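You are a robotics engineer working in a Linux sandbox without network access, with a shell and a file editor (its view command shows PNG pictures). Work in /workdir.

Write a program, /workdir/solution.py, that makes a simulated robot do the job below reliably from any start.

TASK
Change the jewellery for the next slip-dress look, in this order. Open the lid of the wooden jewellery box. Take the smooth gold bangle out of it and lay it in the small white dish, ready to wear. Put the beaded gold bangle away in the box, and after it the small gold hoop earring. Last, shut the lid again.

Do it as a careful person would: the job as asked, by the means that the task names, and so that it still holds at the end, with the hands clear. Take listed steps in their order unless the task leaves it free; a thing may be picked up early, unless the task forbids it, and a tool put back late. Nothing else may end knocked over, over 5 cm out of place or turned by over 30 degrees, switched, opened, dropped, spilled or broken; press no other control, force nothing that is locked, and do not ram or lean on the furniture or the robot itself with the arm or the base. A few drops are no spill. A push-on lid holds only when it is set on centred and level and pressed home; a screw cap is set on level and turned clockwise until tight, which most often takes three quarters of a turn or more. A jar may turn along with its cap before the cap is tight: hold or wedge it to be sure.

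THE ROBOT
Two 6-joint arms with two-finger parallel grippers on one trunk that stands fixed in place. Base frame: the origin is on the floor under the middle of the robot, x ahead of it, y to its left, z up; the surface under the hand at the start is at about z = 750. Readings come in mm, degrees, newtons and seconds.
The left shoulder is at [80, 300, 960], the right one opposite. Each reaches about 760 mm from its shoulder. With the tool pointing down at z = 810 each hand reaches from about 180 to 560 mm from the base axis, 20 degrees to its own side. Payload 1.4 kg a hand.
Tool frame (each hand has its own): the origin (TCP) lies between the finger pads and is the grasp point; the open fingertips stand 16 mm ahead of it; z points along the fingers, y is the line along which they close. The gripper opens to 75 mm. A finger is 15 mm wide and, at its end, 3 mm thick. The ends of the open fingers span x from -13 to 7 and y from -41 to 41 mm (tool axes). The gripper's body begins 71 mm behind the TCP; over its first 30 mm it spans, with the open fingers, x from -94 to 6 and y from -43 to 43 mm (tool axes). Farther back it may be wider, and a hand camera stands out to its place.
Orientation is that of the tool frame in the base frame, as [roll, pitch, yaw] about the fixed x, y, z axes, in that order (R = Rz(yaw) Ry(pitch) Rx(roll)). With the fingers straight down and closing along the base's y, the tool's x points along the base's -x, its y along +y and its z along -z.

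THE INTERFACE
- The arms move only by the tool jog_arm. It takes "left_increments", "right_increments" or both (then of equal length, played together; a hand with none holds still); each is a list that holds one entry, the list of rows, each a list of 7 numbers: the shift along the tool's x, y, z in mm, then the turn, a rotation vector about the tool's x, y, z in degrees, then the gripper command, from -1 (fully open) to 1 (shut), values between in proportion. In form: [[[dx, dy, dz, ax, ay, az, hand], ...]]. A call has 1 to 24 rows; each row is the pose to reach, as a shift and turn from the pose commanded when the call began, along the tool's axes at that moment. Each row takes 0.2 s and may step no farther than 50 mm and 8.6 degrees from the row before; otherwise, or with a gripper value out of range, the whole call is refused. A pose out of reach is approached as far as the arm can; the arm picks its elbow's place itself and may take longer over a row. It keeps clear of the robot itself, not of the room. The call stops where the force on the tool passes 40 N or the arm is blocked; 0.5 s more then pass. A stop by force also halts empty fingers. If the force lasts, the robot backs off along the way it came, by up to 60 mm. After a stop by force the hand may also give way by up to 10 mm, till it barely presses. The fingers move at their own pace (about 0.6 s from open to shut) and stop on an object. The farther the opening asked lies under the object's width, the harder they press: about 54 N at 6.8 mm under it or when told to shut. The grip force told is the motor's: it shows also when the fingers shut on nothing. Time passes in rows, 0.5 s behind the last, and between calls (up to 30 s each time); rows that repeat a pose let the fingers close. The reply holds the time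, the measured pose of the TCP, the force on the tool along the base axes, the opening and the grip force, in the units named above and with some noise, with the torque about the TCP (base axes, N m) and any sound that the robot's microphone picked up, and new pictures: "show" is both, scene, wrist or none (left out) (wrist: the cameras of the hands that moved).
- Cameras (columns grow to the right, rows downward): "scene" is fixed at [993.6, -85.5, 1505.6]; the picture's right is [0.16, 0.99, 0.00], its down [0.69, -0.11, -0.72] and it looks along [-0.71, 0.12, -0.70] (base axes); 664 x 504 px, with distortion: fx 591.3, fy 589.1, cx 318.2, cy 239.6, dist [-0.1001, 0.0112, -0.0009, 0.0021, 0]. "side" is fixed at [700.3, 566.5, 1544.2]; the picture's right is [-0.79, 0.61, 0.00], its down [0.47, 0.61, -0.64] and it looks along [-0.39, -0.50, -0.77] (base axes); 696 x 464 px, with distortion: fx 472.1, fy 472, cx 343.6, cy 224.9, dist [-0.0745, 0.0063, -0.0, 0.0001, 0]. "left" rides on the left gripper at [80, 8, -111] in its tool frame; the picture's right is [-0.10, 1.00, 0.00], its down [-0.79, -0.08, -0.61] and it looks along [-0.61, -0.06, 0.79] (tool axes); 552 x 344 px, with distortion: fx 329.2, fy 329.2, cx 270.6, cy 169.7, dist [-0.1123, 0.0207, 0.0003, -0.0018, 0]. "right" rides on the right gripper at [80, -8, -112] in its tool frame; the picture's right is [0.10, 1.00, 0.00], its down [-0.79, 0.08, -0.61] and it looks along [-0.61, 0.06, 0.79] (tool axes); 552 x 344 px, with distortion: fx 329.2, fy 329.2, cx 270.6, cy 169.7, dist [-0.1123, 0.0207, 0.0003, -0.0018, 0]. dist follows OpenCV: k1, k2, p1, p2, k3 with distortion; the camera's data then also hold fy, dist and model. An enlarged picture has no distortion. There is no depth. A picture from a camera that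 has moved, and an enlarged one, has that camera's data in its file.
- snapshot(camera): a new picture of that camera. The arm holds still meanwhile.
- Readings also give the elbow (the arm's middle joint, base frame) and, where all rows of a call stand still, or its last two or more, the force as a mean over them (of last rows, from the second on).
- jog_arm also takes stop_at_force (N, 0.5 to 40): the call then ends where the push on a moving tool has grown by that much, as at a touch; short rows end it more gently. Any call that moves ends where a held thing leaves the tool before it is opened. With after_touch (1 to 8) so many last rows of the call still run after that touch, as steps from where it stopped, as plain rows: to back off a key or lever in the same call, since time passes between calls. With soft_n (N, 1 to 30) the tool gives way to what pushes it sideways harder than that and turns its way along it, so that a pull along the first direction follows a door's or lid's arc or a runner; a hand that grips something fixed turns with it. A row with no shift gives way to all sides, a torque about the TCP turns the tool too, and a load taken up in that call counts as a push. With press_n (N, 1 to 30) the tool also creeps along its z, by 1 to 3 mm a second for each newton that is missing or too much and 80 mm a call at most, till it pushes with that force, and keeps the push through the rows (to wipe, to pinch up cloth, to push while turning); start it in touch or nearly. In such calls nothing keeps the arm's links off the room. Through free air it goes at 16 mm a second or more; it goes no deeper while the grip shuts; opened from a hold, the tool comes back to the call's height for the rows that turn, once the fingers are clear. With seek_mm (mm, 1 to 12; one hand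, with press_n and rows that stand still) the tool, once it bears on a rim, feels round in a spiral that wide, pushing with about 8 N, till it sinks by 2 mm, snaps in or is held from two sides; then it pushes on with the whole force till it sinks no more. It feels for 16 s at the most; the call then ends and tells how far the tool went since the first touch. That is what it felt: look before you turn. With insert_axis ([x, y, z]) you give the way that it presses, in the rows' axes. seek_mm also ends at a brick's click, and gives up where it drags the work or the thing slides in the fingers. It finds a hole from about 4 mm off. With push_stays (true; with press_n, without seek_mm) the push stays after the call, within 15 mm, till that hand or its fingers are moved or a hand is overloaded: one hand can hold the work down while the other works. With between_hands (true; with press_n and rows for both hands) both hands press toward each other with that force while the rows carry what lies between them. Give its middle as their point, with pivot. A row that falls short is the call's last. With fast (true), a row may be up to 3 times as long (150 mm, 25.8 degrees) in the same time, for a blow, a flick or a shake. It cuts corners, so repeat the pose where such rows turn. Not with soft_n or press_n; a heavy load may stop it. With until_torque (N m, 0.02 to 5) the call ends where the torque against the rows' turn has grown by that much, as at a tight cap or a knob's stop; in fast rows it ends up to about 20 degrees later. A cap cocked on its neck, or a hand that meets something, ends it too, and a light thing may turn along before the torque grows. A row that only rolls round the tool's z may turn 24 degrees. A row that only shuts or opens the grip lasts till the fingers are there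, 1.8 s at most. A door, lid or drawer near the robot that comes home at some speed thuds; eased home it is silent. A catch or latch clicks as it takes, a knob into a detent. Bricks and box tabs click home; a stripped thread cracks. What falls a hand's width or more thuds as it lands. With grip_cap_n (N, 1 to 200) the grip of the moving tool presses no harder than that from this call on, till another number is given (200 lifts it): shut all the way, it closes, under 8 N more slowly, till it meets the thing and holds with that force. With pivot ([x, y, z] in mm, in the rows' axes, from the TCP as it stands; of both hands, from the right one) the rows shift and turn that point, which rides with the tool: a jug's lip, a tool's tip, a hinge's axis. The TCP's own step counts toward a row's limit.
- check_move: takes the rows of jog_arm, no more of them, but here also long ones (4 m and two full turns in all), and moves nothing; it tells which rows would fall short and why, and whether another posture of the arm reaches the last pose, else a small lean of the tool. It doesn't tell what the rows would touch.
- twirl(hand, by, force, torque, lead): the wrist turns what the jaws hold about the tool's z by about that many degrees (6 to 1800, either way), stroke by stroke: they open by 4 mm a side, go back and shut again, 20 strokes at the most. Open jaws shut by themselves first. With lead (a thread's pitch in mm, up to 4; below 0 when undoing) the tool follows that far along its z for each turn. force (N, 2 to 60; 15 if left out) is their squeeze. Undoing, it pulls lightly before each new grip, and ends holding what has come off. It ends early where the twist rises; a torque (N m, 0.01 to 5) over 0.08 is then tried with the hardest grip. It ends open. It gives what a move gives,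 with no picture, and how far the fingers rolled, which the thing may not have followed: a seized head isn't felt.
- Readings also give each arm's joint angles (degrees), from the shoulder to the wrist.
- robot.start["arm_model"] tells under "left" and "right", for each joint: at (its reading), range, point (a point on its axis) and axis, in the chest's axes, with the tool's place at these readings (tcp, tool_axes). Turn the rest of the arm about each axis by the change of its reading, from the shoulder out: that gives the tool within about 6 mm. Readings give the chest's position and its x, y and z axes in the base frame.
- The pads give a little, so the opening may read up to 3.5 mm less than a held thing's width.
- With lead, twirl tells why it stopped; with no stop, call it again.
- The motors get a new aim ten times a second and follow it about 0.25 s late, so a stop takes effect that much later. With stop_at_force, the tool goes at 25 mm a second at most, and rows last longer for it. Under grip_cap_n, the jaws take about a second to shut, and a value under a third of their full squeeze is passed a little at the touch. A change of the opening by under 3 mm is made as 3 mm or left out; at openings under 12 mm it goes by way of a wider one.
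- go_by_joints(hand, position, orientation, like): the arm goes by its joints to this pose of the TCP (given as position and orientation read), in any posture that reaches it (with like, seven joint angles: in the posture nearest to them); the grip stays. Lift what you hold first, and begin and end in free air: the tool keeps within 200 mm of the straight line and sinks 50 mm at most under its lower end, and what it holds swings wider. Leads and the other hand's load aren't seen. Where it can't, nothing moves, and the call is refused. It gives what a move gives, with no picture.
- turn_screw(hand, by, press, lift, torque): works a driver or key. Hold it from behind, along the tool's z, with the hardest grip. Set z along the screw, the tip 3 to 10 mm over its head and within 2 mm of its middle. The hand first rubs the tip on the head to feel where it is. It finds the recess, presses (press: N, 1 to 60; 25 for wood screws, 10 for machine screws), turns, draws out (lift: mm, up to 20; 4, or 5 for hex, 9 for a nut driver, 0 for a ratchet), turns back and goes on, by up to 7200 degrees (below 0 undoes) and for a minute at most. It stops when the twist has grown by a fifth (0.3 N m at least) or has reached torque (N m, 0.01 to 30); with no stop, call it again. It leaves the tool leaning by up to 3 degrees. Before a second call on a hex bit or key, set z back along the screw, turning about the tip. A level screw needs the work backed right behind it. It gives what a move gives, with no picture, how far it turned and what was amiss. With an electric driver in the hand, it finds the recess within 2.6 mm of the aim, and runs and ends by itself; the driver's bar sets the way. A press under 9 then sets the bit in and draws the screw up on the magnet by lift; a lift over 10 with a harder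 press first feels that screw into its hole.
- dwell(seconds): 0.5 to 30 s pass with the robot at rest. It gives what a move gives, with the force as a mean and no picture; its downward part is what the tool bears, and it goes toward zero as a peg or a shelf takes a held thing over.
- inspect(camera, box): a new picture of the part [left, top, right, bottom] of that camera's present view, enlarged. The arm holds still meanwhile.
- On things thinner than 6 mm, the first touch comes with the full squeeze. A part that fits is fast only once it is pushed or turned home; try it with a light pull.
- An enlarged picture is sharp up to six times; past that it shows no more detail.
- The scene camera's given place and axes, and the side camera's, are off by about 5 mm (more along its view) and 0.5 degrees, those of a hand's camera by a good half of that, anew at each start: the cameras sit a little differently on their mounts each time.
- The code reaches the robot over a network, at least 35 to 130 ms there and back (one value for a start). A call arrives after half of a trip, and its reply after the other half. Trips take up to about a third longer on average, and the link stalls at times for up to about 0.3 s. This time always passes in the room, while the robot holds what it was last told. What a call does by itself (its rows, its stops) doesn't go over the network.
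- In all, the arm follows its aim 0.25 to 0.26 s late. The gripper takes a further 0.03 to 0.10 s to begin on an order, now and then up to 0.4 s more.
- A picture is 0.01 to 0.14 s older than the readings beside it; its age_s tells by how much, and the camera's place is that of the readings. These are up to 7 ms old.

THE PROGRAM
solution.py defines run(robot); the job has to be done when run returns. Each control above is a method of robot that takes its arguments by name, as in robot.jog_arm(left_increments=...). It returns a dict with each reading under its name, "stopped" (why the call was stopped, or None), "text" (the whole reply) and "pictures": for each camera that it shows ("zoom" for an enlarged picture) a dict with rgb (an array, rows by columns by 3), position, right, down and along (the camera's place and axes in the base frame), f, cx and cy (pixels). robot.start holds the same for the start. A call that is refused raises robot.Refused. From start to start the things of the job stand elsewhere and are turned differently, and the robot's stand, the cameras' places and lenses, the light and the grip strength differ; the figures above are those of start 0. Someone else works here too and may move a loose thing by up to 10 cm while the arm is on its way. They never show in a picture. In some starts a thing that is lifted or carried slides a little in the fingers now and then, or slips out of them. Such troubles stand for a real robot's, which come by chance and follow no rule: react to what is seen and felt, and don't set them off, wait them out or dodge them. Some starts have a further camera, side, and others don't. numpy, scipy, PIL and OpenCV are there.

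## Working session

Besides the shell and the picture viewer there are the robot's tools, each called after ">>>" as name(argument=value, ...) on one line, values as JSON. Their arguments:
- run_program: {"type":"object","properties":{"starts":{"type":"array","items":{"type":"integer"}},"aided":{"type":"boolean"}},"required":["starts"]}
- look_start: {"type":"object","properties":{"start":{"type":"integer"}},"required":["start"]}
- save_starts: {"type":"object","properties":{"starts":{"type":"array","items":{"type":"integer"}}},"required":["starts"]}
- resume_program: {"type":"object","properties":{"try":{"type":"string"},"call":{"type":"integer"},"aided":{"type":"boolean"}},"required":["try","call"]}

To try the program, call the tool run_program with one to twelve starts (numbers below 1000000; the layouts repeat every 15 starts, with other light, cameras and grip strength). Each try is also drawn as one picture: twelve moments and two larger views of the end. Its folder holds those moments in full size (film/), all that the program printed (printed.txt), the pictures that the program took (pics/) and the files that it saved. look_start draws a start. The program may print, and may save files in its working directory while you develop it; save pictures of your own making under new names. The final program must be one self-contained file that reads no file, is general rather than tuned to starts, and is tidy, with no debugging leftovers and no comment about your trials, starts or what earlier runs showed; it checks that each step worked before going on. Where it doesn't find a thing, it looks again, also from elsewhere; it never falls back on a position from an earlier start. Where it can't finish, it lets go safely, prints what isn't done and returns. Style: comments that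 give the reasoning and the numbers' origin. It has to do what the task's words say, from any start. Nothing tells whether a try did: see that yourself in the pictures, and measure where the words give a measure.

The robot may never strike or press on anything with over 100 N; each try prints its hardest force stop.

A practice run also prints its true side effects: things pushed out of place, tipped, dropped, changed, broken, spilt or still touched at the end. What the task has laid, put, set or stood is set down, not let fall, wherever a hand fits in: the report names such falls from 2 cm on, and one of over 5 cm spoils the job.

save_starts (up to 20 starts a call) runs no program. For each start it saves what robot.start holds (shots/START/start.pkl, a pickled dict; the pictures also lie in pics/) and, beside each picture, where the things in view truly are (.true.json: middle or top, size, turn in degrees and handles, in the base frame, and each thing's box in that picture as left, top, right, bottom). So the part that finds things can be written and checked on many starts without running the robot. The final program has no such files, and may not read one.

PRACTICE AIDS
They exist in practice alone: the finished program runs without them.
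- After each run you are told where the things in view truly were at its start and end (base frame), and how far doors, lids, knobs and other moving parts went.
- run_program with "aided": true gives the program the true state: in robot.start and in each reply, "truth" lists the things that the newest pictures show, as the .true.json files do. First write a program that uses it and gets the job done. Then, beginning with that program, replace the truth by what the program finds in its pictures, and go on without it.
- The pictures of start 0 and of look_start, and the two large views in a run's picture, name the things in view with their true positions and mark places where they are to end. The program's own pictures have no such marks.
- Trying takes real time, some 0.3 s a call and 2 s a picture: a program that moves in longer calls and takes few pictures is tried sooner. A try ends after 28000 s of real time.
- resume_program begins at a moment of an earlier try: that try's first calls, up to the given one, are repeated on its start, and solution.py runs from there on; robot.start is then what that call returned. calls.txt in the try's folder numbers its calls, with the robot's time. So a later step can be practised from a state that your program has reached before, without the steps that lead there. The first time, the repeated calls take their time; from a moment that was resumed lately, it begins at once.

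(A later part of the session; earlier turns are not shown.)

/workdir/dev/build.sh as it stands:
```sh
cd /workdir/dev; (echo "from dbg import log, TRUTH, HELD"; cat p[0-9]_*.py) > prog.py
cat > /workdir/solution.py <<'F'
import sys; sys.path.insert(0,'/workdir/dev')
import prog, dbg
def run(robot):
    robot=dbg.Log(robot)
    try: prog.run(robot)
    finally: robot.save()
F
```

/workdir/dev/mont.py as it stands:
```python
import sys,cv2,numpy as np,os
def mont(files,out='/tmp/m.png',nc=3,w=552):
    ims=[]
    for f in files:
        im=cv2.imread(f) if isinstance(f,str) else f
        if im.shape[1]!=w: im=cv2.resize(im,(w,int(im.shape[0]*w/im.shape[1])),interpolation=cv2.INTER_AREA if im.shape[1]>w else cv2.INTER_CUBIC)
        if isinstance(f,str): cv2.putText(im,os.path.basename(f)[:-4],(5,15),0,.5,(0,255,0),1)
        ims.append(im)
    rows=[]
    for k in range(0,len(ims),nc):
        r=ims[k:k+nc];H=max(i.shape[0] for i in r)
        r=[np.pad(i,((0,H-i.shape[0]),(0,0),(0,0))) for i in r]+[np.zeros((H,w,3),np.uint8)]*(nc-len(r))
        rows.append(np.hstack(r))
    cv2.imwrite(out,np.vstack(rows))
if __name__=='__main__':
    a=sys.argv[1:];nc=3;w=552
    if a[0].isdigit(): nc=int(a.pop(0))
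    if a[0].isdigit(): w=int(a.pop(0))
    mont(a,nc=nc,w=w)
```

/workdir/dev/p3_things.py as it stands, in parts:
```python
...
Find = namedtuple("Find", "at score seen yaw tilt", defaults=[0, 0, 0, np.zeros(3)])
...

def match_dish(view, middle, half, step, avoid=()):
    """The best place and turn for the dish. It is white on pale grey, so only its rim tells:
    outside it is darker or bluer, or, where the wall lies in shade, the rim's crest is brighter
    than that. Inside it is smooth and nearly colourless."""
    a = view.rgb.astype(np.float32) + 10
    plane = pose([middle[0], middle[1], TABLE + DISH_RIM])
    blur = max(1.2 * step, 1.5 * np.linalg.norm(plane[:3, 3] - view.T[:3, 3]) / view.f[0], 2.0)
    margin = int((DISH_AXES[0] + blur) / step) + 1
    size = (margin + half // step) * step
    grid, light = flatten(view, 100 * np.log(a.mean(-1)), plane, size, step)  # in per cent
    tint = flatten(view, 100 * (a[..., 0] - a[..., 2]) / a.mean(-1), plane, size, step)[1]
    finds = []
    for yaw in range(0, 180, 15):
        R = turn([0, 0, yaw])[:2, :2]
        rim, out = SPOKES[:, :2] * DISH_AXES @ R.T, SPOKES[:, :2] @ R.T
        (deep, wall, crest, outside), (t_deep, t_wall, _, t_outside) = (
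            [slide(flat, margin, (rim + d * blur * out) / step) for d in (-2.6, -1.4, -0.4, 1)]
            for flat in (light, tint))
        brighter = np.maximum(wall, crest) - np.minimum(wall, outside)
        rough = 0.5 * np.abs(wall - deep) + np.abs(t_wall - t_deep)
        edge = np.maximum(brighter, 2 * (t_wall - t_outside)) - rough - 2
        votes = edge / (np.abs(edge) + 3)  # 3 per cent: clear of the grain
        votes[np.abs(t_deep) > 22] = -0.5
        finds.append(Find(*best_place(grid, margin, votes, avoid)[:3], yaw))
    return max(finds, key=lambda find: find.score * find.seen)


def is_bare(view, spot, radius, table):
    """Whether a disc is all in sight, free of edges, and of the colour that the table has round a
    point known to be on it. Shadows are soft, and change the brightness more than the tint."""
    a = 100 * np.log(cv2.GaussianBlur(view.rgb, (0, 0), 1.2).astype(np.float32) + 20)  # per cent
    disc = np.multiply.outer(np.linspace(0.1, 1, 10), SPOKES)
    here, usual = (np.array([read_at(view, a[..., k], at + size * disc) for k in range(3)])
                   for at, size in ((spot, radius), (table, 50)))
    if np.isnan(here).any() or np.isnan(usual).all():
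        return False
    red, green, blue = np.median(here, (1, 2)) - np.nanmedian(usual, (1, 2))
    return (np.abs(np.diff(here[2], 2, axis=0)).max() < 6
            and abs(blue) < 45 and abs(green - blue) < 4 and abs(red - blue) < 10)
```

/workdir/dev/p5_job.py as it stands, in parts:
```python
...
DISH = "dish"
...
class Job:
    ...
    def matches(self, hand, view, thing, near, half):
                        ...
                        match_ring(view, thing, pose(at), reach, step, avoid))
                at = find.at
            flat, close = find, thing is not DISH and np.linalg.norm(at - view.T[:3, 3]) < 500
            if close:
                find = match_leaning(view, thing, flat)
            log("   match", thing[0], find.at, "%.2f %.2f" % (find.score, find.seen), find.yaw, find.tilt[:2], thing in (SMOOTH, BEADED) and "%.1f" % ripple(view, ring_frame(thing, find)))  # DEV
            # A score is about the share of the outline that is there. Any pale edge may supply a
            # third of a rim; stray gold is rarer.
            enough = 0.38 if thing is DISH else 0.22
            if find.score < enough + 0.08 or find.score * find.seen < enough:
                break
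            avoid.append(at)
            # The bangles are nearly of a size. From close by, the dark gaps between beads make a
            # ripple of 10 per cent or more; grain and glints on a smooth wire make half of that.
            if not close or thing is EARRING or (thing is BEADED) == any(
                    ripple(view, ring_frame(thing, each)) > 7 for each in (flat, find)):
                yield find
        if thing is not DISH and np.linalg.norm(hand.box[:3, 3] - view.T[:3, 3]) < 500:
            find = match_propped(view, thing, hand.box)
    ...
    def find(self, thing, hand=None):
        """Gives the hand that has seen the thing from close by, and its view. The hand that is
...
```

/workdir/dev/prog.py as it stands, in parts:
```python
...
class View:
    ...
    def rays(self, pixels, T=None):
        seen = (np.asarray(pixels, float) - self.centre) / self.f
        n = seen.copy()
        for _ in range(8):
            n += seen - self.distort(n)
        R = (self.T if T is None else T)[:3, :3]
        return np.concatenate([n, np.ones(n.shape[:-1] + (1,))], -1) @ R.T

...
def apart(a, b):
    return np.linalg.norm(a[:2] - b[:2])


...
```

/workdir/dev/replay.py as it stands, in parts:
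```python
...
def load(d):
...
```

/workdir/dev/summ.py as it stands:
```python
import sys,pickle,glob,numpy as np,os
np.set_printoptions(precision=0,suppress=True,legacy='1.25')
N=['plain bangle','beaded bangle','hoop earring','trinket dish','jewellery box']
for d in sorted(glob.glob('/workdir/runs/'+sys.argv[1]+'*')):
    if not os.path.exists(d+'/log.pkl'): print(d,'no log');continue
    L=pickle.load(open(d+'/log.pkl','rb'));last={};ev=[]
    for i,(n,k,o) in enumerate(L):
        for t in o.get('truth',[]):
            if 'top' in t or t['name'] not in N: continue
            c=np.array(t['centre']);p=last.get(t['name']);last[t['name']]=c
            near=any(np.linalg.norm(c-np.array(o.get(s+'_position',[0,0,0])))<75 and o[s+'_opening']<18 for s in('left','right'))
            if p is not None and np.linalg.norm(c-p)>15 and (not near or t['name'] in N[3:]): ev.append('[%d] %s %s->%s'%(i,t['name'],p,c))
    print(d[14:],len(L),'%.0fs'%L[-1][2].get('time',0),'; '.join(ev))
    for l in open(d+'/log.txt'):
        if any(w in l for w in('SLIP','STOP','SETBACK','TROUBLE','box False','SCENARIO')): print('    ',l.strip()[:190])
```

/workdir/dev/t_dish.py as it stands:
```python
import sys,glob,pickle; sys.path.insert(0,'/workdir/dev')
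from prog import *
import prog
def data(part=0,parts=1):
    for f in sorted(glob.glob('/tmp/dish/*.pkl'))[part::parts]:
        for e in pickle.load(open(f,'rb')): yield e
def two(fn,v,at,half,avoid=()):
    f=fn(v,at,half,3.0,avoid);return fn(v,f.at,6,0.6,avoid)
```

View /tmp/m.png

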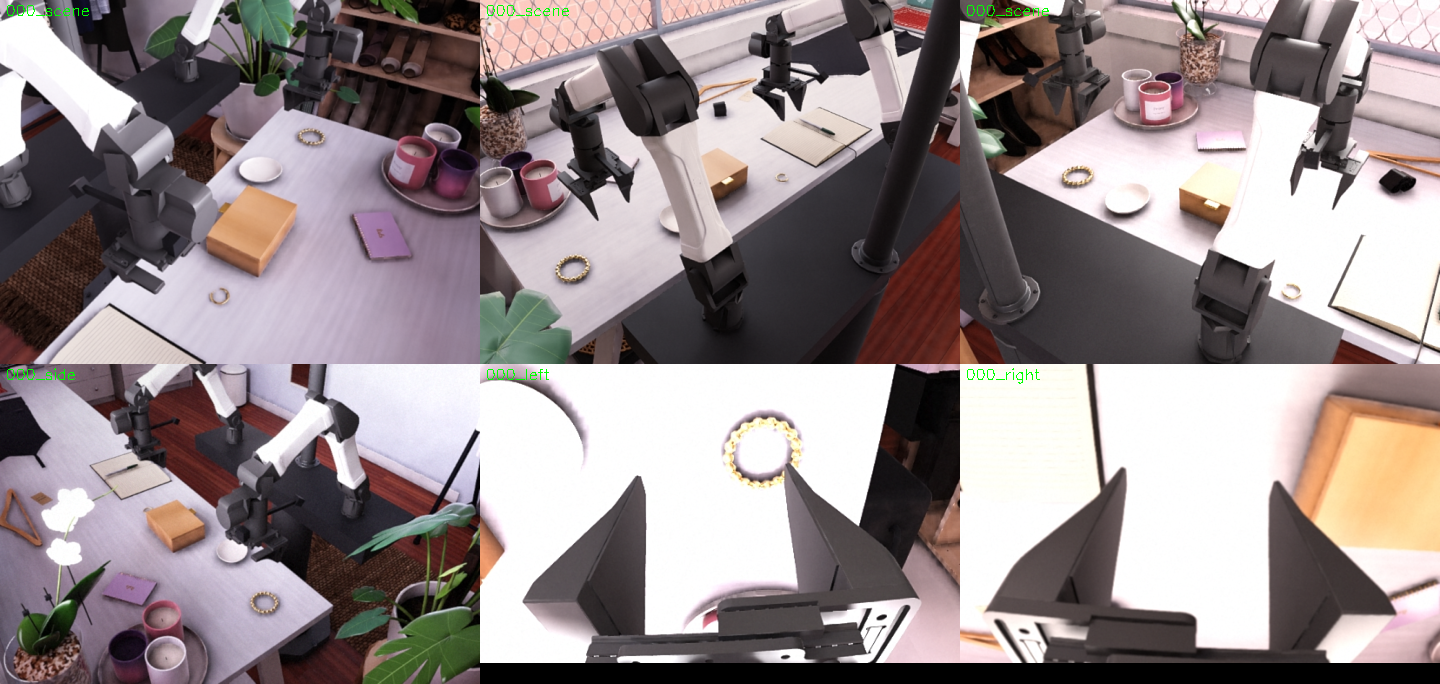

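```bash
cd /workdir && python - <<'E'
p='dev/p5_job.py';s=open(p).read()
old='''            enough = 0.38 if thing is DISH else 0.22
            if find.score < enough + 0.08 or find.score * find.seen < enough:
'''
new='''            of_seen, of_all = (0.52, 0.4) if thing is DISH else (0.3, 0.22)
            if find.score < of_seen or find.score * find.seen < of_all:
'''
assert old in s;open(p,'w').write(s.replace(old,new))
E
sh dev/build.sh
```

```text
(no output)
```

>>> run_program(starts=[25502,700224,700352,700208,700400,700304,700464], aided=true)

```text
start 25502: the program ran to its end; ended at 271 s after 172 calls; force stops 0; side effects: none; picture: runs/040_start25502/film.png
truly, at the start (base frame, mm): jewellery box lid middle [429.0, -110.0, 804.0], turned to -0.0 degrees (shut 0.0, open 105.0); trinket dish top [329.0, 82.0, 754.0], turned -177.0 degrees; beaded bangle middle [343.0, 245.0, 755.0], turned 122.0 degrees; hoop earring middle [282.0, -322.0, 752.0], turned 89.0 degrees; notebook cover middle [390.0, -473.0, 757.0], turned to 0.0 degrees (shut 178.0, open 0.0); jewellery box middle [430.0, -110.0, 775.0], turned 0.0 degrees; trinket dish middle [329.0, 82.0, 759.0], turned -177.0 degrees; scented candle middle [668.0, 247.0, 806.0], turned -40.0 degrees; green pen middle [413.0, -564.0, 763.0], turned -1.0 degrees; scented candle middle [712.0, 342.0, 806.0], turned 0.0 degrees; open notebook middle [390.0, -625.0, 755.0], turned 0.0 degrees; soft leather tie belt middle [707.0, -412.0, 768.0], its own corners [[694.0, -428.0, 779.0], [719.0, -397.0, 776.0], [712.0, -393.0, 754.0], [687.0, -423.0, 754.0]], 8% lying open; round tray middle [725.0, 288.0, 757.0], turned 0.0 degrees; scented candle middle [765.0, 268.0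, 800.0], turned -75.0 degrees; spiral notepad middle [663.0, 34.0, 754.0], turned -55.0 degrees
truly, at the end (base frame, mm): jewellery box lid middle [430.0, -108.0, 804.0], turned to -0.0 degrees (shut 0.0, open 105.0); plain bangle middle [330.0, 80.0, 759.0], turned -58.0 degrees; trinket dish top [329.0, 82.0, 754.0], turned -177.0 degrees; beaded bangle middle [424.0, -86.0, 761.0], turned 135.0 degrees; jewellery box top [431.0, -108.0, 756.0], turned 1.0 degrees; hoop earring middle [422.0, -153.0, 758.0], turned -158.0 degrees; notebook cover middle [390.0, -473.0, 757.0], turned to 0.0 degrees (shut 178.0, open 0.0); jewellery box middle [431.0, -108.0, 775.0], turned 1.0 degrees; trinket dish middle [329.0, 82.0, 759.0], turned -177.0 degrees; green pen middle [413.0, -564.0, 763.0], turned -1.0 degrees; ribbon marker middle [255.0, -546.0, 733.0]; open notebook middle [390.0, -625.0, 755.0], turned 0.0 degrees; scented candle middle [668.0, 247.0, 806.0], turned -40.0 degrees; scented candle middle [712.0, 342.0, 806.0], turned 0.0 degrees; soft leather tie belt middle [707.0, -412.0, 768.0], its own corners [[694.0, -428.0, 779.0], [719.0, -397.0, 776.0], [712.0, -393.0, 754.0], [687.0, -423.0, 754.0]], 8% lying open; round tray middle [725.0, 288.0, 757.0], turned 0.0 degrees
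truly, parts that move: jewellery box lid turns from 0 (shut) to 105 (open) degrees: -0 at the start, -0 to 105 on the way, -0 at the end; notebook cover turns from 178 (shut) to 0 (open) degrees: 0 at the start, 0 to 0 on the way, 0 at the end

start 700224: the program ran to its end; ended at 225 s after 142 calls; force stops 0; side effects: none; picture: runs/040_start700224/film.png
truly, at the start (base frame, mm): jewellery box lid middle [479.0, -60.0, 804.0], turned to -0.0 degrees (shut 0.0, open 105.0); trinket dish top [396.0, 135.0, 754.0], turned -134.0 degrees; beaded bangle middle [446.0, 346.0, 755.0], turned 146.0 degrees; hoop earring middle [499.0, -218.0, 752.0], turned 155.0 degrees; notebook cover middle [440.0, -423.0, 757.0], turned to 0.0 degrees (shut 178.0, open 0.0); trinket dish middle [396.0, 135.0, 759.0], turned -134.0 degrees; green pen middle [463.0, -514.0, 763.0], turned -1.0 degrees; ribbon marker middle [305.0, -496.0, 733.0]; jewellery box middle [480.0, -60.0, 775.0], turned 0.0 degrees; open notebook middle [440.0, -575.0, 755.0], turned 0.0 degrees; scented candle middle [718.0, 297.0, 806.0], turned -40.0 degrees; soft leather tie belt middle [757.0, -362.0, 768.0], its own corners [[744.0, -378.0, 779.0], [769.0, -347.0, 776.0], [762.0, -343.0, 754.0], [737.0, -373.0, 754.0]], 8% lying open; scented candle middle [762.0, 392.0, 806.0], turned 0.0 degrees; round tray middle [775.0, 338.0, 757.0], turned 0.0 degrees; spiral notepad middle [713.0, 84.0, 754.0], turned -55.0 degrees; scented candle middle [815.0, 318.0, 800.0], turned -75.0 degrees
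truly, at the end (base frame, mm): jewellery box lid middle [561.0, -56.0, 858.0], turned to 105.0 degrees (shut 0.0, open 105.0); plain bangle middle [481.0, -58.0, 759.0], turned 1.0 degrees; trinket dish top [396.0, 135.0, 754.0], turned -134.0 degrees; beaded bangle middle [446.0, 346.0, 755.0], turned 146.0 degrees; jewellery box top [481.0, -58.0, 756.0], turned 1.0 degrees; hoop earring middle [499.0, -218.0, 752.0], turned 155.0 degrees; notebook cover middle [440.0, -423.0, 757.0], turned to 0.0 degrees (shut 178.0, open 0.0); trinket dish middle [396.0, 135.0, 759.0], turned -134.0 degrees; ribbon marker middle [305.0, -496.0, 733.0]; green pen middle [463.0, -514.0, 763.0], turned -1.0 degrees; jewellery box middle [481.0, -58.0, 775.0], turned 1.0 degrees; open notebook middle [440.0, -575.0, 755.0], turned 0.0 degrees; scented candle middle [718.0, 297.0, 806.0], turned -40.0 degrees; scented candle middle [762.0, 392.0, 806.0], turned 0.0 degrees
truly, parts that move: jewellery box lid turns from 0 (shut) to 105 (open) degrees: -0 at the start, -0 to 105 on the way, 105 at the end; notebook cover turns from 178 (shut) to 0 (open) degrees: 0 at the start, 0 to 0 on the way, 0 at the end
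Trying again: the box isn't seen where it was
Not done, as the dish is nowhere to be seen: lay the smooth bangle in the dish; put the beaded bangle in the box; put the earring in the box; check the bangles; shut the lid.

start 700352: the program ran to its end; ended at 333 s after 210 calls; force stops 0; side effects: none; picture: runs/040_start700352/film.png
truly, at the start (base frame, mm): jewellery box lid middle [429.0, -110.0, 804.0], turned to -0.0 degrees (shut 0.0, open 105.0); trinket dish top [329.0, 82.0, 754.0], turned -177.0 degrees; beaded bangle middle [343.0, 245.0, 755.0], turned 122.0 degrees; hoop earring middle [282.0, -322.0, 752.0], turned 89.0 degrees; notebook cover middle [390.0, -473.0, 757.0], turned to 0.0 degrees (shut 178.0, open 0.0); jewellery box middle [430.0, -110.0, 775.0], turned 0.0 degrees; trinket dish middle [329.0, 82.0, 759.0], turned -177.0 degrees; scented candle middle [668.0, 247.0, 806.0], turned -40.0 degrees; green pen middle [413.0, -564.0, 763.0], turned -1.0 degrees; ribbon marker middle [255.0, -546.0, 733.0]; scented candle middle [712.0, 342.0, 806.0], turned 0.0 degrees; open notebook middle [390.0, -625.0, 755.0], turned 0.0 degrees; soft leather tie belt middle [707.0, -412.0, 768.0], its own corners [[694.0, -428.0, 779.0], [719.0, -397.0, 776.0], [712.0, -393.0, 754.0], [687.0, -423.0, 754.0]], 8% lying open; round tray middle [725.0, 288.0, 757.0], turned 0.0 degrees; scented candle middle [765.0, 268.0, 800.0], turned -75.0 degrees; spiral notepad middle [663.0, 34.0, 754.0], turned -55.0 degrees
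truly, at the end (base frame, mm): jewellery box lid middle [426.0, -109.0, 804.0], turned to -0.0 degrees (shut 0.0, open 105.0); plain bangle middle [327.0, 89.0, 759.0], turned -61.0 degrees; trinket dish top [330.0, 87.0, 754.0], turned 177.0 degrees; beaded bangle middle [421.0, -87.0, 761.0], turned 129.0 degrees; jewellery box top [427.0, -109.0, 756.0], turned 2.0 degrees; hoop earring middle [418.0, -156.0, 758.0], turned -162.0 degrees; notebook cover middle [390.0, -473.0, 757.0], turned to 0.0 degrees (shut 178.0, open 0.0); jewellery box middle [427.0, -109.0, 775.0], turned 2.0 degrees; trinket dish middle [330.0, 87.0, 759.0], turned 177.0 degrees; green pen middle [413.0, -564.0, 763.0], turned -1.0 degrees; ribbon marker middle [255.0, -546.0, 733.0]; open notebook middle [390.0, -625.0, 755.0], turned 0.0 degrees; scented candle middle [668.0, 247.0, 806.0], turned -40.0 degrees; scented candle middle [712.0, 342.0, 806.0], turned 0.0 degrees; soft leather tie belt middle [707.0, -412.0, 768.0], its own corners [[694.0, -428.0, 779.0], [719.0, -397.0, 776.0], [712.0, -393.0, 754.0], [687.0, -423.0, 754.0]], 8% lying open; round tray middle [725.0, 288.0, 757.0], turned 0.0 degrees
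truly, parts that move: jewellery box lid turns from 0 (shut) to 105 (open) degrees: -0 at the start, -0 to 105 on the way, -0 at the end; notebook cover turns from 178 (shut) to 0 (open) degrees: 0 at the start, 0 to 0 on the way, 0 at the end
Trying again: the left arm was stopped: the ring has slipped out

start 700208: the program ran to its end; ended at 315 s after 196 calls; force stops 0; side effects: none; picture: runs/040_start700208/film.png
truly, at the start (base frame, mm): jewellery box lid middle [479.0, -10.0, 804.0], turned to -0.0 degrees (shut 0.0, open 105.0); trinket dish top [407.0, 155.0, 754.0], turned -149.0 degrees; beaded bangle middle [565.0, 342.0, 755.0], turned -55.0 degrees; hoop earring middle [589.0, -186.0, 752.0], turned 22.0 degrees; notebook cover middle [440.0, -373.0, 757.0], turned to 0.0 degrees (shut 178.0, open 0.0); trinket dish middle [407.0, 155.0, 759.0], turned -149.0 degrees; green pen middle [463.0, -464.0, 763.0], turned -1.0 degrees; ribbon marker middle [305.0, -446.0, 733.0]; open notebook middle [440.0, -525.0, 755.0], turned 0.0 degrees; jewellery box middle [480.0, -10.0, 775.0], turned 0.0 degrees; scented candle middle [718.0, 347.0, 806.0], turned -40.0 degrees; soft leather tie belt middle [757.0, -312.0, 768.0], its own corners [[744.0, -328.0, 779.0], [769.0, -297.0, 776.0], [762.0, -293.0, 754.0], [737.0, -323.0, 754.0]], 8% lying open; spiral notepad middle [713.0, 134.0, 754.0], turned -55.0 degrees; scented candle middle [762.0, 442.0, 806.0], turned 0.0 degrees; round tray middle [775.0, 388.0, 757.0], turned 0.0 degrees; scented candle middle [815.0, 368.0, 800.0], turned -75.0 degrees
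truly, at the end (base frame, mm): jewellery box lid middle [480.0, -9.0, 804.0], turned to -0.0 degrees (shut 0.0, open 105.0); plain bangle middle [406.0, 154.0, 759.0], turned 0.0 degrees; trinket dish top [407.0, 155.0, 754.0], turned -149.0 degrees; beaded bangle middle [474.0, 13.0, 761.0], turned -71.0 degrees; jewellery box top [481.0, -9.0, 756.0], turned 1.0 degrees; hoop earring middle [469.0, -53.0, 758.0], turned -1.0 degrees; notebook cover middle [440.0, -373.0, 757.0], turned to 0.0 degrees (shut 178.0, open 0.0); ribbon marker middle [305.0, -446.0, 733.0]; trinket dish middle [407.0, 155.0, 759.0], turned -149.0 degrees; green pen middle [463.0, -464.0, 763.0], turned -1.0 degrees; open notebook middle [440.0, -525.0, 755.0], turned 0.0 degrees; jewellery box middle [481.0, -9.0, 775.0], turned 1.0 degrees; scented candle middle [718.0, 347.0, 806.0], turned -40.0 degrees; soft leather tie belt middle [757.0, -312.0, 768.0], its own corners [[744.0, -328.0, 779.0], [769.0, -297.0, 776.0], [762.0, -293.0, 754.0], [737.0, -323.0, 754.0]], 8% lying open
truly, parts that move: jewellery box lid turns from 0 (shut) to 105 (open) degrees: -0 at the start, -0 to 105 on the way, -0 at the end; notebook cover turns from 178 (shut) to 0 (open) degrees: 0 at the start, 0 to 0 on the way, 0 at the end

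start 700400: the program ran to its end; ended at 283 s after 179 calls; force stops 0; side effects: none; picture: runs/040_start700400/film.png
truly, at the start (base frame, mm): jewellery box lid middle [479.0, -60.0, 804.0], turned to -0.0 degrees (shut 0.0, open 105.0); trinket dish top [536.0, 148.0, 754.0], turned 34.0 degrees; beaded bangle middle [388.0, 269.0, 755.0], turned 125.0 degrees; hoop earring middle [494.0, -222.0, 752.0], turned 108.0 degrees; notebook cover middle [440.0, -423.0, 757.0], turned to 0.0 degrees (shut 178.0, open 0.0); trinket dish middle [536.0, 148.0, 759.0], turned 34.0 degrees; green pen middle [463.0, -514.0, 763.0], turned -1.0 degrees; jewellery box middle [480.0, -60.0, 775.0], turned 0.0 degrees; open notebook middle [440.0, -575.0, 755.0], turned 0.0 degrees; scented candle middle [718.0, 297.0, 806.0], turned -40.0 degrees; soft leather tie belt middle [757.0, -362.0, 768.0], its own corners [[744.0, -378.0, 779.0], [769.0, -347.0, 776.0], [762.0, -343.0, 754.0], [737.0, -373.0, 754.0]], 8% lying open; scented candle middle [762.0, 392.0, 806.0], turned 0.0 degrees; round tray middle [775.0, 338.0, 757.0], turned 0.0 degrees; spiral notepad middle [713.0, 84.0, 754.0], turned -55.0 degrees; scented candle middle [815.0, 318.0, 800.0], turned -75.0 degrees
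truly, at the end (base frame, mm): jewellery box lid middle [479.0, -62.0, 804.0], turned to -0.0 degrees (shut 0.0, open 105.0); plain bangle middle [535.0, 148.0, 759.0], turned 4.0 degrees; trinket dish top [536.0, 148.0, 754.0], turned 34.0 degrees; beaded bangle middle [475.0, -40.0, 761.0], turned 121.0 degrees; jewellery box top [480.0, -62.0, 756.0], turned 2.0 degrees; hoop earring middle [473.0, -110.0, 758.0], turned -168.0 degrees; notebook cover middle [440.0, -423.0, 757.0], turned to 0.0 degrees (shut 178.0, open 0.0); ribbon marker middle [305.0, -496.0, 733.0]; green pen middle [463.0, -514.0, 763.0], turned -1.0 degrees; trinket dish middle [536.0, 148.0, 759.0], turned 34.0 degrees; jewellery box middle [480.0, -62.0, 775.0], turned 2.0 degrees; open notebook middle [440.0, -575.0, 755.0], turned 0.0 degrees; scented candle middle [718.0, 297.0, 806.0], turned -40.0 degrees; scented candle middle [762.0, 392.0, 806.0], turned 0.0 degrees
truly, parts that move: jewellery box lid turns from 0 (shut) to 105 (open) degrees: -0 at the start, -0 to 105 on the way, -0 at the end; notebook cover turns from 178 (shut) to 0 (open) degrees: 0 at the start, 0 to 0 on the way, 0 at the end

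start 700304: the program ran to its end; ended at 290 s after 179 calls; force stops 0; side effects: none; picture: runs/040_start700304/film.png
truly, at the start (base frame, mm): jewellery box lid middle [429.0, -10.0, 804.0], turned to -0.0 degrees (shut 0.0, open 105.0); trinket dish top [372.0, 140.0, 754.0], turned 4.0 degrees; beaded bangle middle [415.0, 409.0, 755.0], turned -3.0 degrees; hoop earring middle [319.0, -178.0, 752.0], turned -118.0 degrees; notebook cover middle [390.0, -373.0, 757.0], turned to 0.0 degrees (shut 178.0, open 0.0); green pen middle [413.0, -464.0, 763.0], turned -1.0 degrees; trinket dish middle [372.0, 140.0, 759.0], turned 4.0 degrees; open notebook middle [390.0, -525.0, 755.0], turned 0.0 degrees; ribbon marker middle [255.0, -446.0, 733.0]; scented candle middle [668.0, 347.0, 806.0], turned -40.0 degrees; jewellery box middle [430.0, -10.0, 775.0], turned 0.0 degrees; soft leather tie belt middle [707.0, -312.0, 768.0], its own corners [[694.0, -328.0, 779.0], [719.0, -297.0, 776.0], [712.0, -293.0, 754.0], [687.0, -323.0, 754.0]], 8% lying open; spiral notepad middle [663.0, 134.0, 754.0], turned -55.0 degrees; scented candle middle [712.0, 442.0, 806.0], turned 0.0 degrees; round tray middle [725.0, 388.0, 757.0], turned 0.0 degrees; scented candle middle [765.0, 368.0, 800.0], turned -75.0 degrees
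truly, at the end (base frame, mm): jewellery box lid middle [431.0, -9.0, 804.0], turned to -0.0 degrees (shut 0.0, open 105.0); plain bangle middle [373.0, 140.0, 759.0], turned -46.0 degrees; trinket dish top [373.0, 141.0, 754.0], turned 5.0 degrees; beaded bangle middle [424.0, 13.0, 761.0], turned -29.0 degrees; jewellery box top [432.0, -9.0, 756.0], turned 0.0 degrees; hoop earring middle [421.0, -54.0, 758.0], turned -71.0 degrees; notebook cover middle [390.0, -373.0, 757.0], turned to 0.0 degrees (shut 178.0, open 0.0); green pen middle [413.0, -464.0, 763.0], turned -1.0 degrees; trinket dish middle [373.0, 141.0, 759.0], turned 5.0 degrees; ribbon marker middle [255.0, -446.0, 733.0]; open notebook middle [390.0, -525.0, 755.0], turned 0.0 degrees; jewellery box middle [432.0, -9.0, 775.0], turned 0.0 degrees; scented candle middle [668.0, 347.0, 806.0], turned -40.0 degrees; soft leather tie belt middle [707.0, -312.0, 768.0], its own corners [[694.0, -328.0, 779.0], [719.0, -297.0, 776.0], [712.0, -293.0, 754.0], [687.0, -323.0, 754.0]], 8% lying open; spiral notepad middle [663.0, 134.0, 754.0], turned -55.0 degrees; scented candle middle [712.0, 442.0, 806.0], turned 0.0 degrees
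truly, parts that move: jewellery box lid turns from 0 (shut) to 105 (open) degrees: -0 at the start, -0 to 105 on the way, -0 at the end; notebook cover turns from 178 (shut) to 0 (open) degrees: 0 at the start, 0 to 0 on the way, 0 at the end

start 700464: the program ran to its end; ended at 320 s after 193 calls; force stops 0; side effects: none; picture: runs/040_start700464/film.png
truly, at the start (base frame, mm): jewellery box lid middle [479.0, -60.0, 804.0], turned to -0.0 degrees (shut 0.0, open 105.0); trinket dish top [396.0, 135.0, 754.0], turned -134.0 degrees; beaded bangle middle [446.0, 346.0, 755.0], turned 146.0 degrees; hoop earring middle [499.0, -218.0, 752.0], turned 155.0 degrees; notebook cover middle [440.0, -423.0, 757.0], turned to 0.0 degrees (shut 178.0, open 0.0); trinket dish middle [396.0, 135.0, 759.0], turned -134.0 degrees; green pen middle [463.0, -514.0, 763.0], turned -1.0 degrees; ribbon marker middle [305.0, -496.0, 733.0]; jewellery box middle [480.0, -60.0, 775.0], turned 0.0 degrees; open notebook middle [440.0, -575.0, 755.0], turned 0.0 degrees; scented candle middle [718.0, 297.0, 806.0], turned -40.0 degrees; scented candle middle [762.0, 392.0, 806.0], turned 0.0 degrees; round tray middle [775.0, 338.0, 757.0], turned 0.0 degrees; spiral notepad middle [713.0, 84.0, 754.0], turned -55.0 degrees; scented candle middle [815.0, 318.0, 800.0], turned -75.0 degrees
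truly, at the end (base frame, mm): jewellery box lid middle [476.0, -61.0, 804.0], turned to -0.0 degrees (shut 0.0, open 105.0); plain bangle middle [398.0, 138.0, 759.0], turned -46.0 degrees; trinket dish top [398.0, 137.0, 754.0], turned -135.0 degrees; beaded bangle middle [469.0, -38.0, 761.0], turned 132.0 degrees; hoop earring middle [469.0, -108.0, 758.0], turned -112.0 degrees; notebook cover middle [440.0, -423.0, 757.0], turned to 0.0 degrees (shut 178.0, open 0.0); trinket dish middle [398.0, 137.0, 759.0], turned -135.0 degrees; ribbon marker middle [305.0, -496.0, 733.0]; green pen middle [463.0, -514.0, 763.0], turned -1.0 degrees; jewellery box middle [477.0, -61.0, 775.0], turned 3.0 degrees; open notebook middle [440.0, -575.0, 755.0], turned 0.0 degrees; scented candle middle [718.0, 297.0, 806.0], turned -40.0 degrees; scented candle middle [762.0, 392.0, 806.0], turned 0.0 degrees
truly, parts that move: jewellery box lid turns from 0 (shut) to 105 (open) degrees: -0 at the start, -0 to 105 on the way, -0 at the end; notebook cover turns from 178 (shut) to 0 (open) degrees: 0 at the start, 0 to 0 on the way, 0 at the end
Trying again: the box isn't seen where it was
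```

```bash
cd /workdir && cp dev/old/solution_v3.py solution.py; python dev/summ.py 040; grep "match d\|cal \|box " runs/040_start700224/log.txt | sed 's/  */ /g; s/\[0. 0.\] False//' | cut -c1-110 | head -40; cd runs/040_start700224/pics; ls *left.png *right.png | tr '\n' ' '
```

```text
040_start25502 173 271s 
040_start700208 197 315s 
040_start700224 143 225s 
     [73]    box False [481.1 -55.5   0.4   0. ] [0. 0. 0. 0.] (0.5037593984962406, 133, 70) -0.0
     [73] SETBACK the box isn't seen where it was
     [81]    box False [482.  -55.6   0.5  -0.1] [0. 0. 0. 0.] (0.5, 132, 69) -0.0
     [141] TROUBLE the dish is nowhere to be seen
040_start700304 180 290s 
040_start700352 211 333s 
     [91] SLIP stopped in row 4 (left hand): the held thing left the tool; the commanded pose is now the measured one 0.0 [355.3 105.9 779.9] ([322.0, 84.0, 760.0], -60.0, 3)
     [91] STOP the ring has slipped out 0.0 [355.3 105.9 779.9]
     [91] SETBACK the left arm was stopped: the ring has slipped out
040_start700400 180 283s 
040_start700464 194 320s 
     [53]    box False [480.8 -56.3   2.3   0. ] [0. 0. 0. 0.] (0.5074626865671642, 134, 71) -0.0
     [53] SETBACK the box isn't seen where it was
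     [61]    box False [480.9 -55.4   2.3  -0.2] [0. 0. 0. 0.] (0.5038167938931297, 131, 68) -0.0
[19] cal left 0.83 6 [-3.3 0.3 -1.1] [478.2 -58.8 -0.5 0. 0. -1.2 -1. 1.2 1.8 -0.6] ['0.85', '0.92', '0.94', '
[39] cal left 0.88 2 [-3.3 0.4 -1. ] [475.9 -61.1 -0.7 0. 0. -1.3 -0.4 0.7 1.6 -0.3] ['0.79', '0.93', '0.94', 
[58] cal right 0.91 1 [-2.9 0.8 4.8] [481.1 -55.5 0.4 0. -0. -0.7 -2. 0.9 -0.6 0.5] ['0.94', '0.91', '0.95', '
[73] box False [481.1 -55.5 0.4 0. ] [0. 0. 0. 0.] (0.5037593984962406, 133, 70) -0.0
[73] SETBACK the box isn't seen where it was
[77] box True [482. -55.6 0.5 -0.1] [ 0.9 -0.1 0.1 -0.1] (0.8985507246376812, 138, 69) -0.0
[81] box False [482. -55.6 0.5 -0.1] [0. 0. 0. 0.] (0.5, 132, 69) -0.0
[92] box True [483.8 -53.5 1.6 105. ] [1.8 2.1 1.1 0.5] (1.0, 112, 15) 105.0
[94] match d [ 235.2 -466.6 767. ] 0.48 1.00 60 
[94] match d [389.4 134.8 767. ] 0.85 1.00 45 
[94] match d [256.8 217. 767. ] 0.52 1.00 105 
[97] match d [246.6 115.6 767. ] 0.88 0.28 15 
[98] match d [ 232.2 -335.8 767. ] 0.67 1.00 30 
[98] match d [ 232.2 -315.4 767. ] 0.44 1.00 60 
[98] match d [394.8 139. 767. ] 0.71 1.00 60 
[98] match d [325.8 253.6 767. ] 0.55 1.00 165 
[101] match d [350.4 -0.8 767. ] 0.02 1.00 0 
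[105] match d [ 336. -449.8 767. ] 0.42 0.47 135 
[109] match d [448.2 352.6 767. ] 0.58 0.28 45 
[112] match d [177.6 141. 767. ] 0.78 0.28 45 
[115] match d [691.2 385.2 767. ] 0.32 1.00 45 
[118] match d [302.4 545.4 767. ] 0.33 1.00 30 
[121] match d [558. 533.4 767. ] 0.45 1.00 120 
[125] match d [324.6 52.2 767. ] 0.42 0.64 120 
[128] match d [ 768. -342. 767.] 0.65 0.50 120 
[131] match d [ 344.4 -447.6 767. ] 0.26 0.83 45 
[134] match d [ 760.2 -343.2 767. ] 0.25 1.00 150 
[138] match d [340.2 -52.8 767. ] 0.15 0.89 0 
[141] match d [685.8 91.8 767. ] 0.19 0.47 165 
000_left.png 000_right.png 004_left.png 008_left.png 011_left.png 015_left.png 018_left.png 022_left.png 028_left.png 032_left.png 035_left.png 039_left.png 042_left.png 046_left.png 051_right.png 055_right.png 058_right.png 062_right.png 065_right.png 069_right.png 075_right.png 081_left.png 087_right.png 092_right.png 097_right.png 111_right.png 116_left.png 121_left.png 125_right.png 130_left.png 133_left.png 137_left.png 140_left.png 143_left.png 148_right.png 151_right.png 154_right.png 158_right.png 162_left.png 165_left.png 
```

```bash
cd /workdir/runs/040_start700224/pics; python ../../../dev/mont.py 3 440 116_left.png 121_left.png 133_left.png 004_left.png 087_right.png 143_left.png; sed -n 91,103p ../calls.txt | tr '\n' ';'; grep -c . ../calls.txt; grep "^\[8[0-9]\]\|^\[9[0-3]\]" ../../040_start700352/log.txt | sed 's/  */ /g' | cut -c1-140
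```

```text
91 157.3 s dwell;92 157.3 s snapshot;93 159.9 s jog_arm;94 160.0 s snapshot;95 163.6 s jog_arm;96 164.6 s dwell;97 164.7 s snapshot;98 165.0 s snapshot;99 169.1 s jog_arm;100 170.2 s dwell;101 170.2 s snapshot;102 172.5 s jog_arm;103 174.7 s jog_arm;142
[80] down [-1.1 2.7 1.8] [-0.3 -0.1 -1.6 0.1 -0. -0.1] ([431.0, -109.0, 759.0], 1.0, 0)
[81] width 6.7 [ 1.3 0.1 -1.3 0.1 -0.3 0. ] ([431.0, -109.0, 759.0], 2.0, 0)
[82] lifted 5.5 ([421.0, -105.0, 798.0], -7.0, 29)
[82] way 36.0 0 15
[85] in hand 0.24 [-6.9 11.9 -3.6]
[85] match d [339.6 78.4 767. ] 0.87 0.64 0 [0. 0.] False
[91] SLIP stopped in row 4 (left hand): the held thing left the tool; the commanded pose is now the measured one 0.0 [355.3 105.9 779.9] ([3
[91] STOP the ring has slipped out 0.0 [355.3 105.9 779.9]
[91] SETBACK the left arm was stopped: the ring has slipped out
```

View /tmp/m.png

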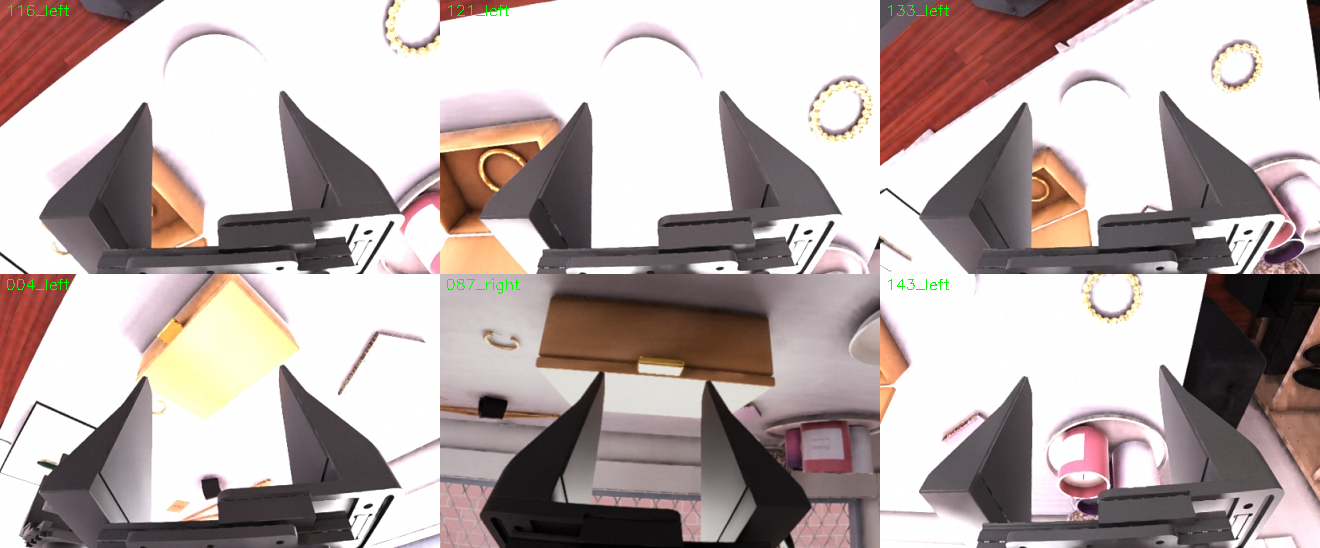

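```bash
cd /workdir && export OMP_NUM_THREADS=1 OPENBLAS_NUM_THREADS=1; (python dev/mkdish.py 040_start700224 040_start700352 040_start25502 040_start700464 & python dev/mkdish.py 040_start700208 040_start700400 040_start700304; wait) >/dev/null; cat > /tmp/burn.py <<'E'
import sys; sys.path.insert(0,'/workdir/dev')
from t_dish import *
import collections,copy,glob
src=open('/workdir/dev/p3_things.py').read();src=src[src.index('def match_dish'):src.index('def is_bare')]
def variant(b):
    s=src.replace("        finds.append(Find(*best","        votes[np.minimum(deep,outside)>100*np.log(262)]=%s\n        finds.append(Find(*best"%b)
    g=dict(vars(prog));exec(s,g);return g['match_dish']
def burnt(e,level):
    v=copy.copy(e['view']);a=v.rgb.astype(float);g=a.mean(-1);ref=np.percentile(g[:200],70)
    if ref<253: v.rgb=np.clip(a*level/ref,0,255).astype(np.uint8)
    return v
P=pickle.load(open('/tmp/dish_pos.pkl','rb'));N=pickle.load(open('/tmp/dish_neg.pkl','rb'))[::2]
real=[e for f in glob.glob('/tmp/dish/040_start700224.pkl') for e in pickle.load(open(f,'rb')) if e['view'].rgb.mean()>140]
for b in sys.argv[1:]:
    fn=variant(b);s='b=%s\n'%b
    s+='  real '+' '.join('%.2f/%.2f/%d'%(f.score,f.seen,apart(f.at,e['c'])) for e in real if e['seen']>.7 and e['dist']<450 for f in [two(fn,e['view'],e['c'],150)])+'\n'
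    for level in(275,300):
        S=collections.defaultdict(list)
        for e in P[level%2::2]:
            if e['seen']<.58: continue
            f=two(fn,burnt(e,level),e['c'],60);S[e['kind']].append((f.score*f.seen,f.score,apart(f.at,e['c'])))
        for k,v in S.items():
            a=np.array(v);s+='  %d %s %d total %s score %s err %s\n'%(level,k,len(v),np.percentile(a[:,0],[0,10,25,50]).round(2).tolist(),np.percentile(a[:,1],[0,10,50]).round(2).tolist(),np.percentile(a[:,2],[50,90,100]).round().tolist())
    F=[]
    for e in N+real:
        v=burnt(e,290);r=v.rays(np.array([276,120.]));at=v.T[:3,3]+r*(767-v.T[2,3])/r[2]
        if r[2]>-.2: continue
        f=two(fn,v,at,150,[e['c']])
        if apart(f.at,e['c'])>28: F.append((f.score*f.seen,f.score,f.seen,apart(f.at,at)))
    a=np.array(F);s+='  false %d %s %s'%(len(F),np.percentile(a[:,0],[50,90,97,100]).round(2).tolist(),[(round(x[1],2),round(x[2],2),round(x[3])) for x in sorted(F)[-6:]])
    print(s,flush=True)
E
(python /tmp/burn.py np.nan 0.3 > /tmp/a.txt 2>&1 & python /tmp/burn.py 0.15 > /tmp/b.txt 2>&1; wait); cat /tmp/a.txt /tmp/b.txt
```

```text
b=np.nan
  real 0.79/0.42/4 0.62/0.42/139 0.91/0.42/4 0.70/0.50/95 0.90/0.44/10 0.56/0.50/150
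  275 empty 32 total [0.23, 0.48, 0.56, 0.74] score [0.51, 0.7, 0.81] err [2.0, 3.0, 6.0]
  275 laid 33 total [0.28, 0.38, 0.51, 0.7] score [0.48, 0.58, 0.79] err [2.0, 6.0, 43.0]
  275 held 17 total [0.3, 0.34, 0.39, 0.44] score [0.55, 0.74, 0.85] err [4.0, 12.0, 14.0]
  300 empty 37 total [0.08, 0.46, 0.49, 0.61] score [0.73, 0.78, 0.87] err [2.0, 5.0, 78.0]
  300 held 12 total [0.35, 0.38, 0.39, 0.44] score [0.75, 0.76, 0.88] err [3.0, 11.0, 12.0]
  300 laid 41 total [0.11, 0.3, 0.38, 0.58] score [0.19, 0.47, 0.81] err [3.0, 33.0, 68.0]
  false 144 [0.26, 0.36, 0.4, 0.47] [(0.66, 0.58, 108), (0.63, 0.64, 163), (0.64, 0.67, 156), (0.64, 0.67, 154), (0.69, 0.67, 155), (0.73, 0.64, 160)]
b=0.3
  real 0.51/1.00/3 0.43/1.00/139 0.55/1.00/4 0.50/1.00/95 0.55/1.00/9 0.45/1.00/139
  275 empty 32 total [0.25, 0.49, 0.63, 0.76] score [0.25, 0.63, 0.79] err [2.0, 4.0, 50.0]
  275 laid 33 total [0.35, 0.41, 0.49, 0.74] score [0.35, 0.43, 0.75] err [3.0, 39.0, 80.0]
  275 held 17 total [0.32, 0.39, 0.43, 0.47] score [0.4, 0.53, 0.77] err [5.0, 28.0, 65.0]
  300 empty 37 total [0.31, 0.56, 0.62, 0.69] score [0.31, 0.6, 0.69] err [2.0, 4.0, 32.0]
  300 held 12 total [0.38, 0.41, 0.44, 0.49] score [0.38, 0.63, 0.74] err [5.0, 12.0, 70.0]
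  300 laid 41 total [0.38, 0.44, 0.49, 0.63] score [0.38, 0.45, 0.66] err [4.0, 48.0, 84.0]
  false 149 [0.43, 0.5, 0.52, 0.58] [(0.52, 1.0, 156), (0.52, 1.0, 154), (0.53, 1.0, 80), (0.53, 1.0, 142), (0.55, 1.0, 160), (0.58, 1.0, 160)]
b=0.15
  real 0.42/1.00/3 0.34/1.00/139 0.47/1.00/4 0.42/1.00/95 0.49/0.94/10 0.35/1.00/150
  275 empty 32 total [0.23, 0.47, 0.59, 0.75] score [0.49, 0.59, 0.78] err [2.0, 3.0, 6.0]
  275 laid 33 total [0.22, 0.37, 0.56, 0.72] score [0.28, 0.41, 0.75] err [3.0, 15.0, 44.0]
  275 held 17 total [0.31, 0.33, 0.38, 0.45] score [0.31, 0.45, 0.75] err [5.0, 30.0, 65.0]
  300 empty 37 total [0.17, 0.52, 0.56, 0.65] score [0.17, 0.53, 0.66] err [2.0, 5.0, 32.0]
  300 held 12 total [0.32, 0.39, 0.42, 0.46] score [0.57, 0.68, 0.73] err [3.0, 12.0, 84.0]
  300 laid 41 total [0.27, 0.35, 0.44, 0.61] score [0.27, 0.37, 0.63] err [3.0, 37.0, 77.0]
  false 149 [0.33, 0.42, 0.45, 0.52] [(0.45, 1.0, 142), (0.45, 1.0, 163), (0.47, 1.0, 156), (0.47, 1.0, 154), (0.5, 1.0, 160), (0.52, 1.0, 160)]
```

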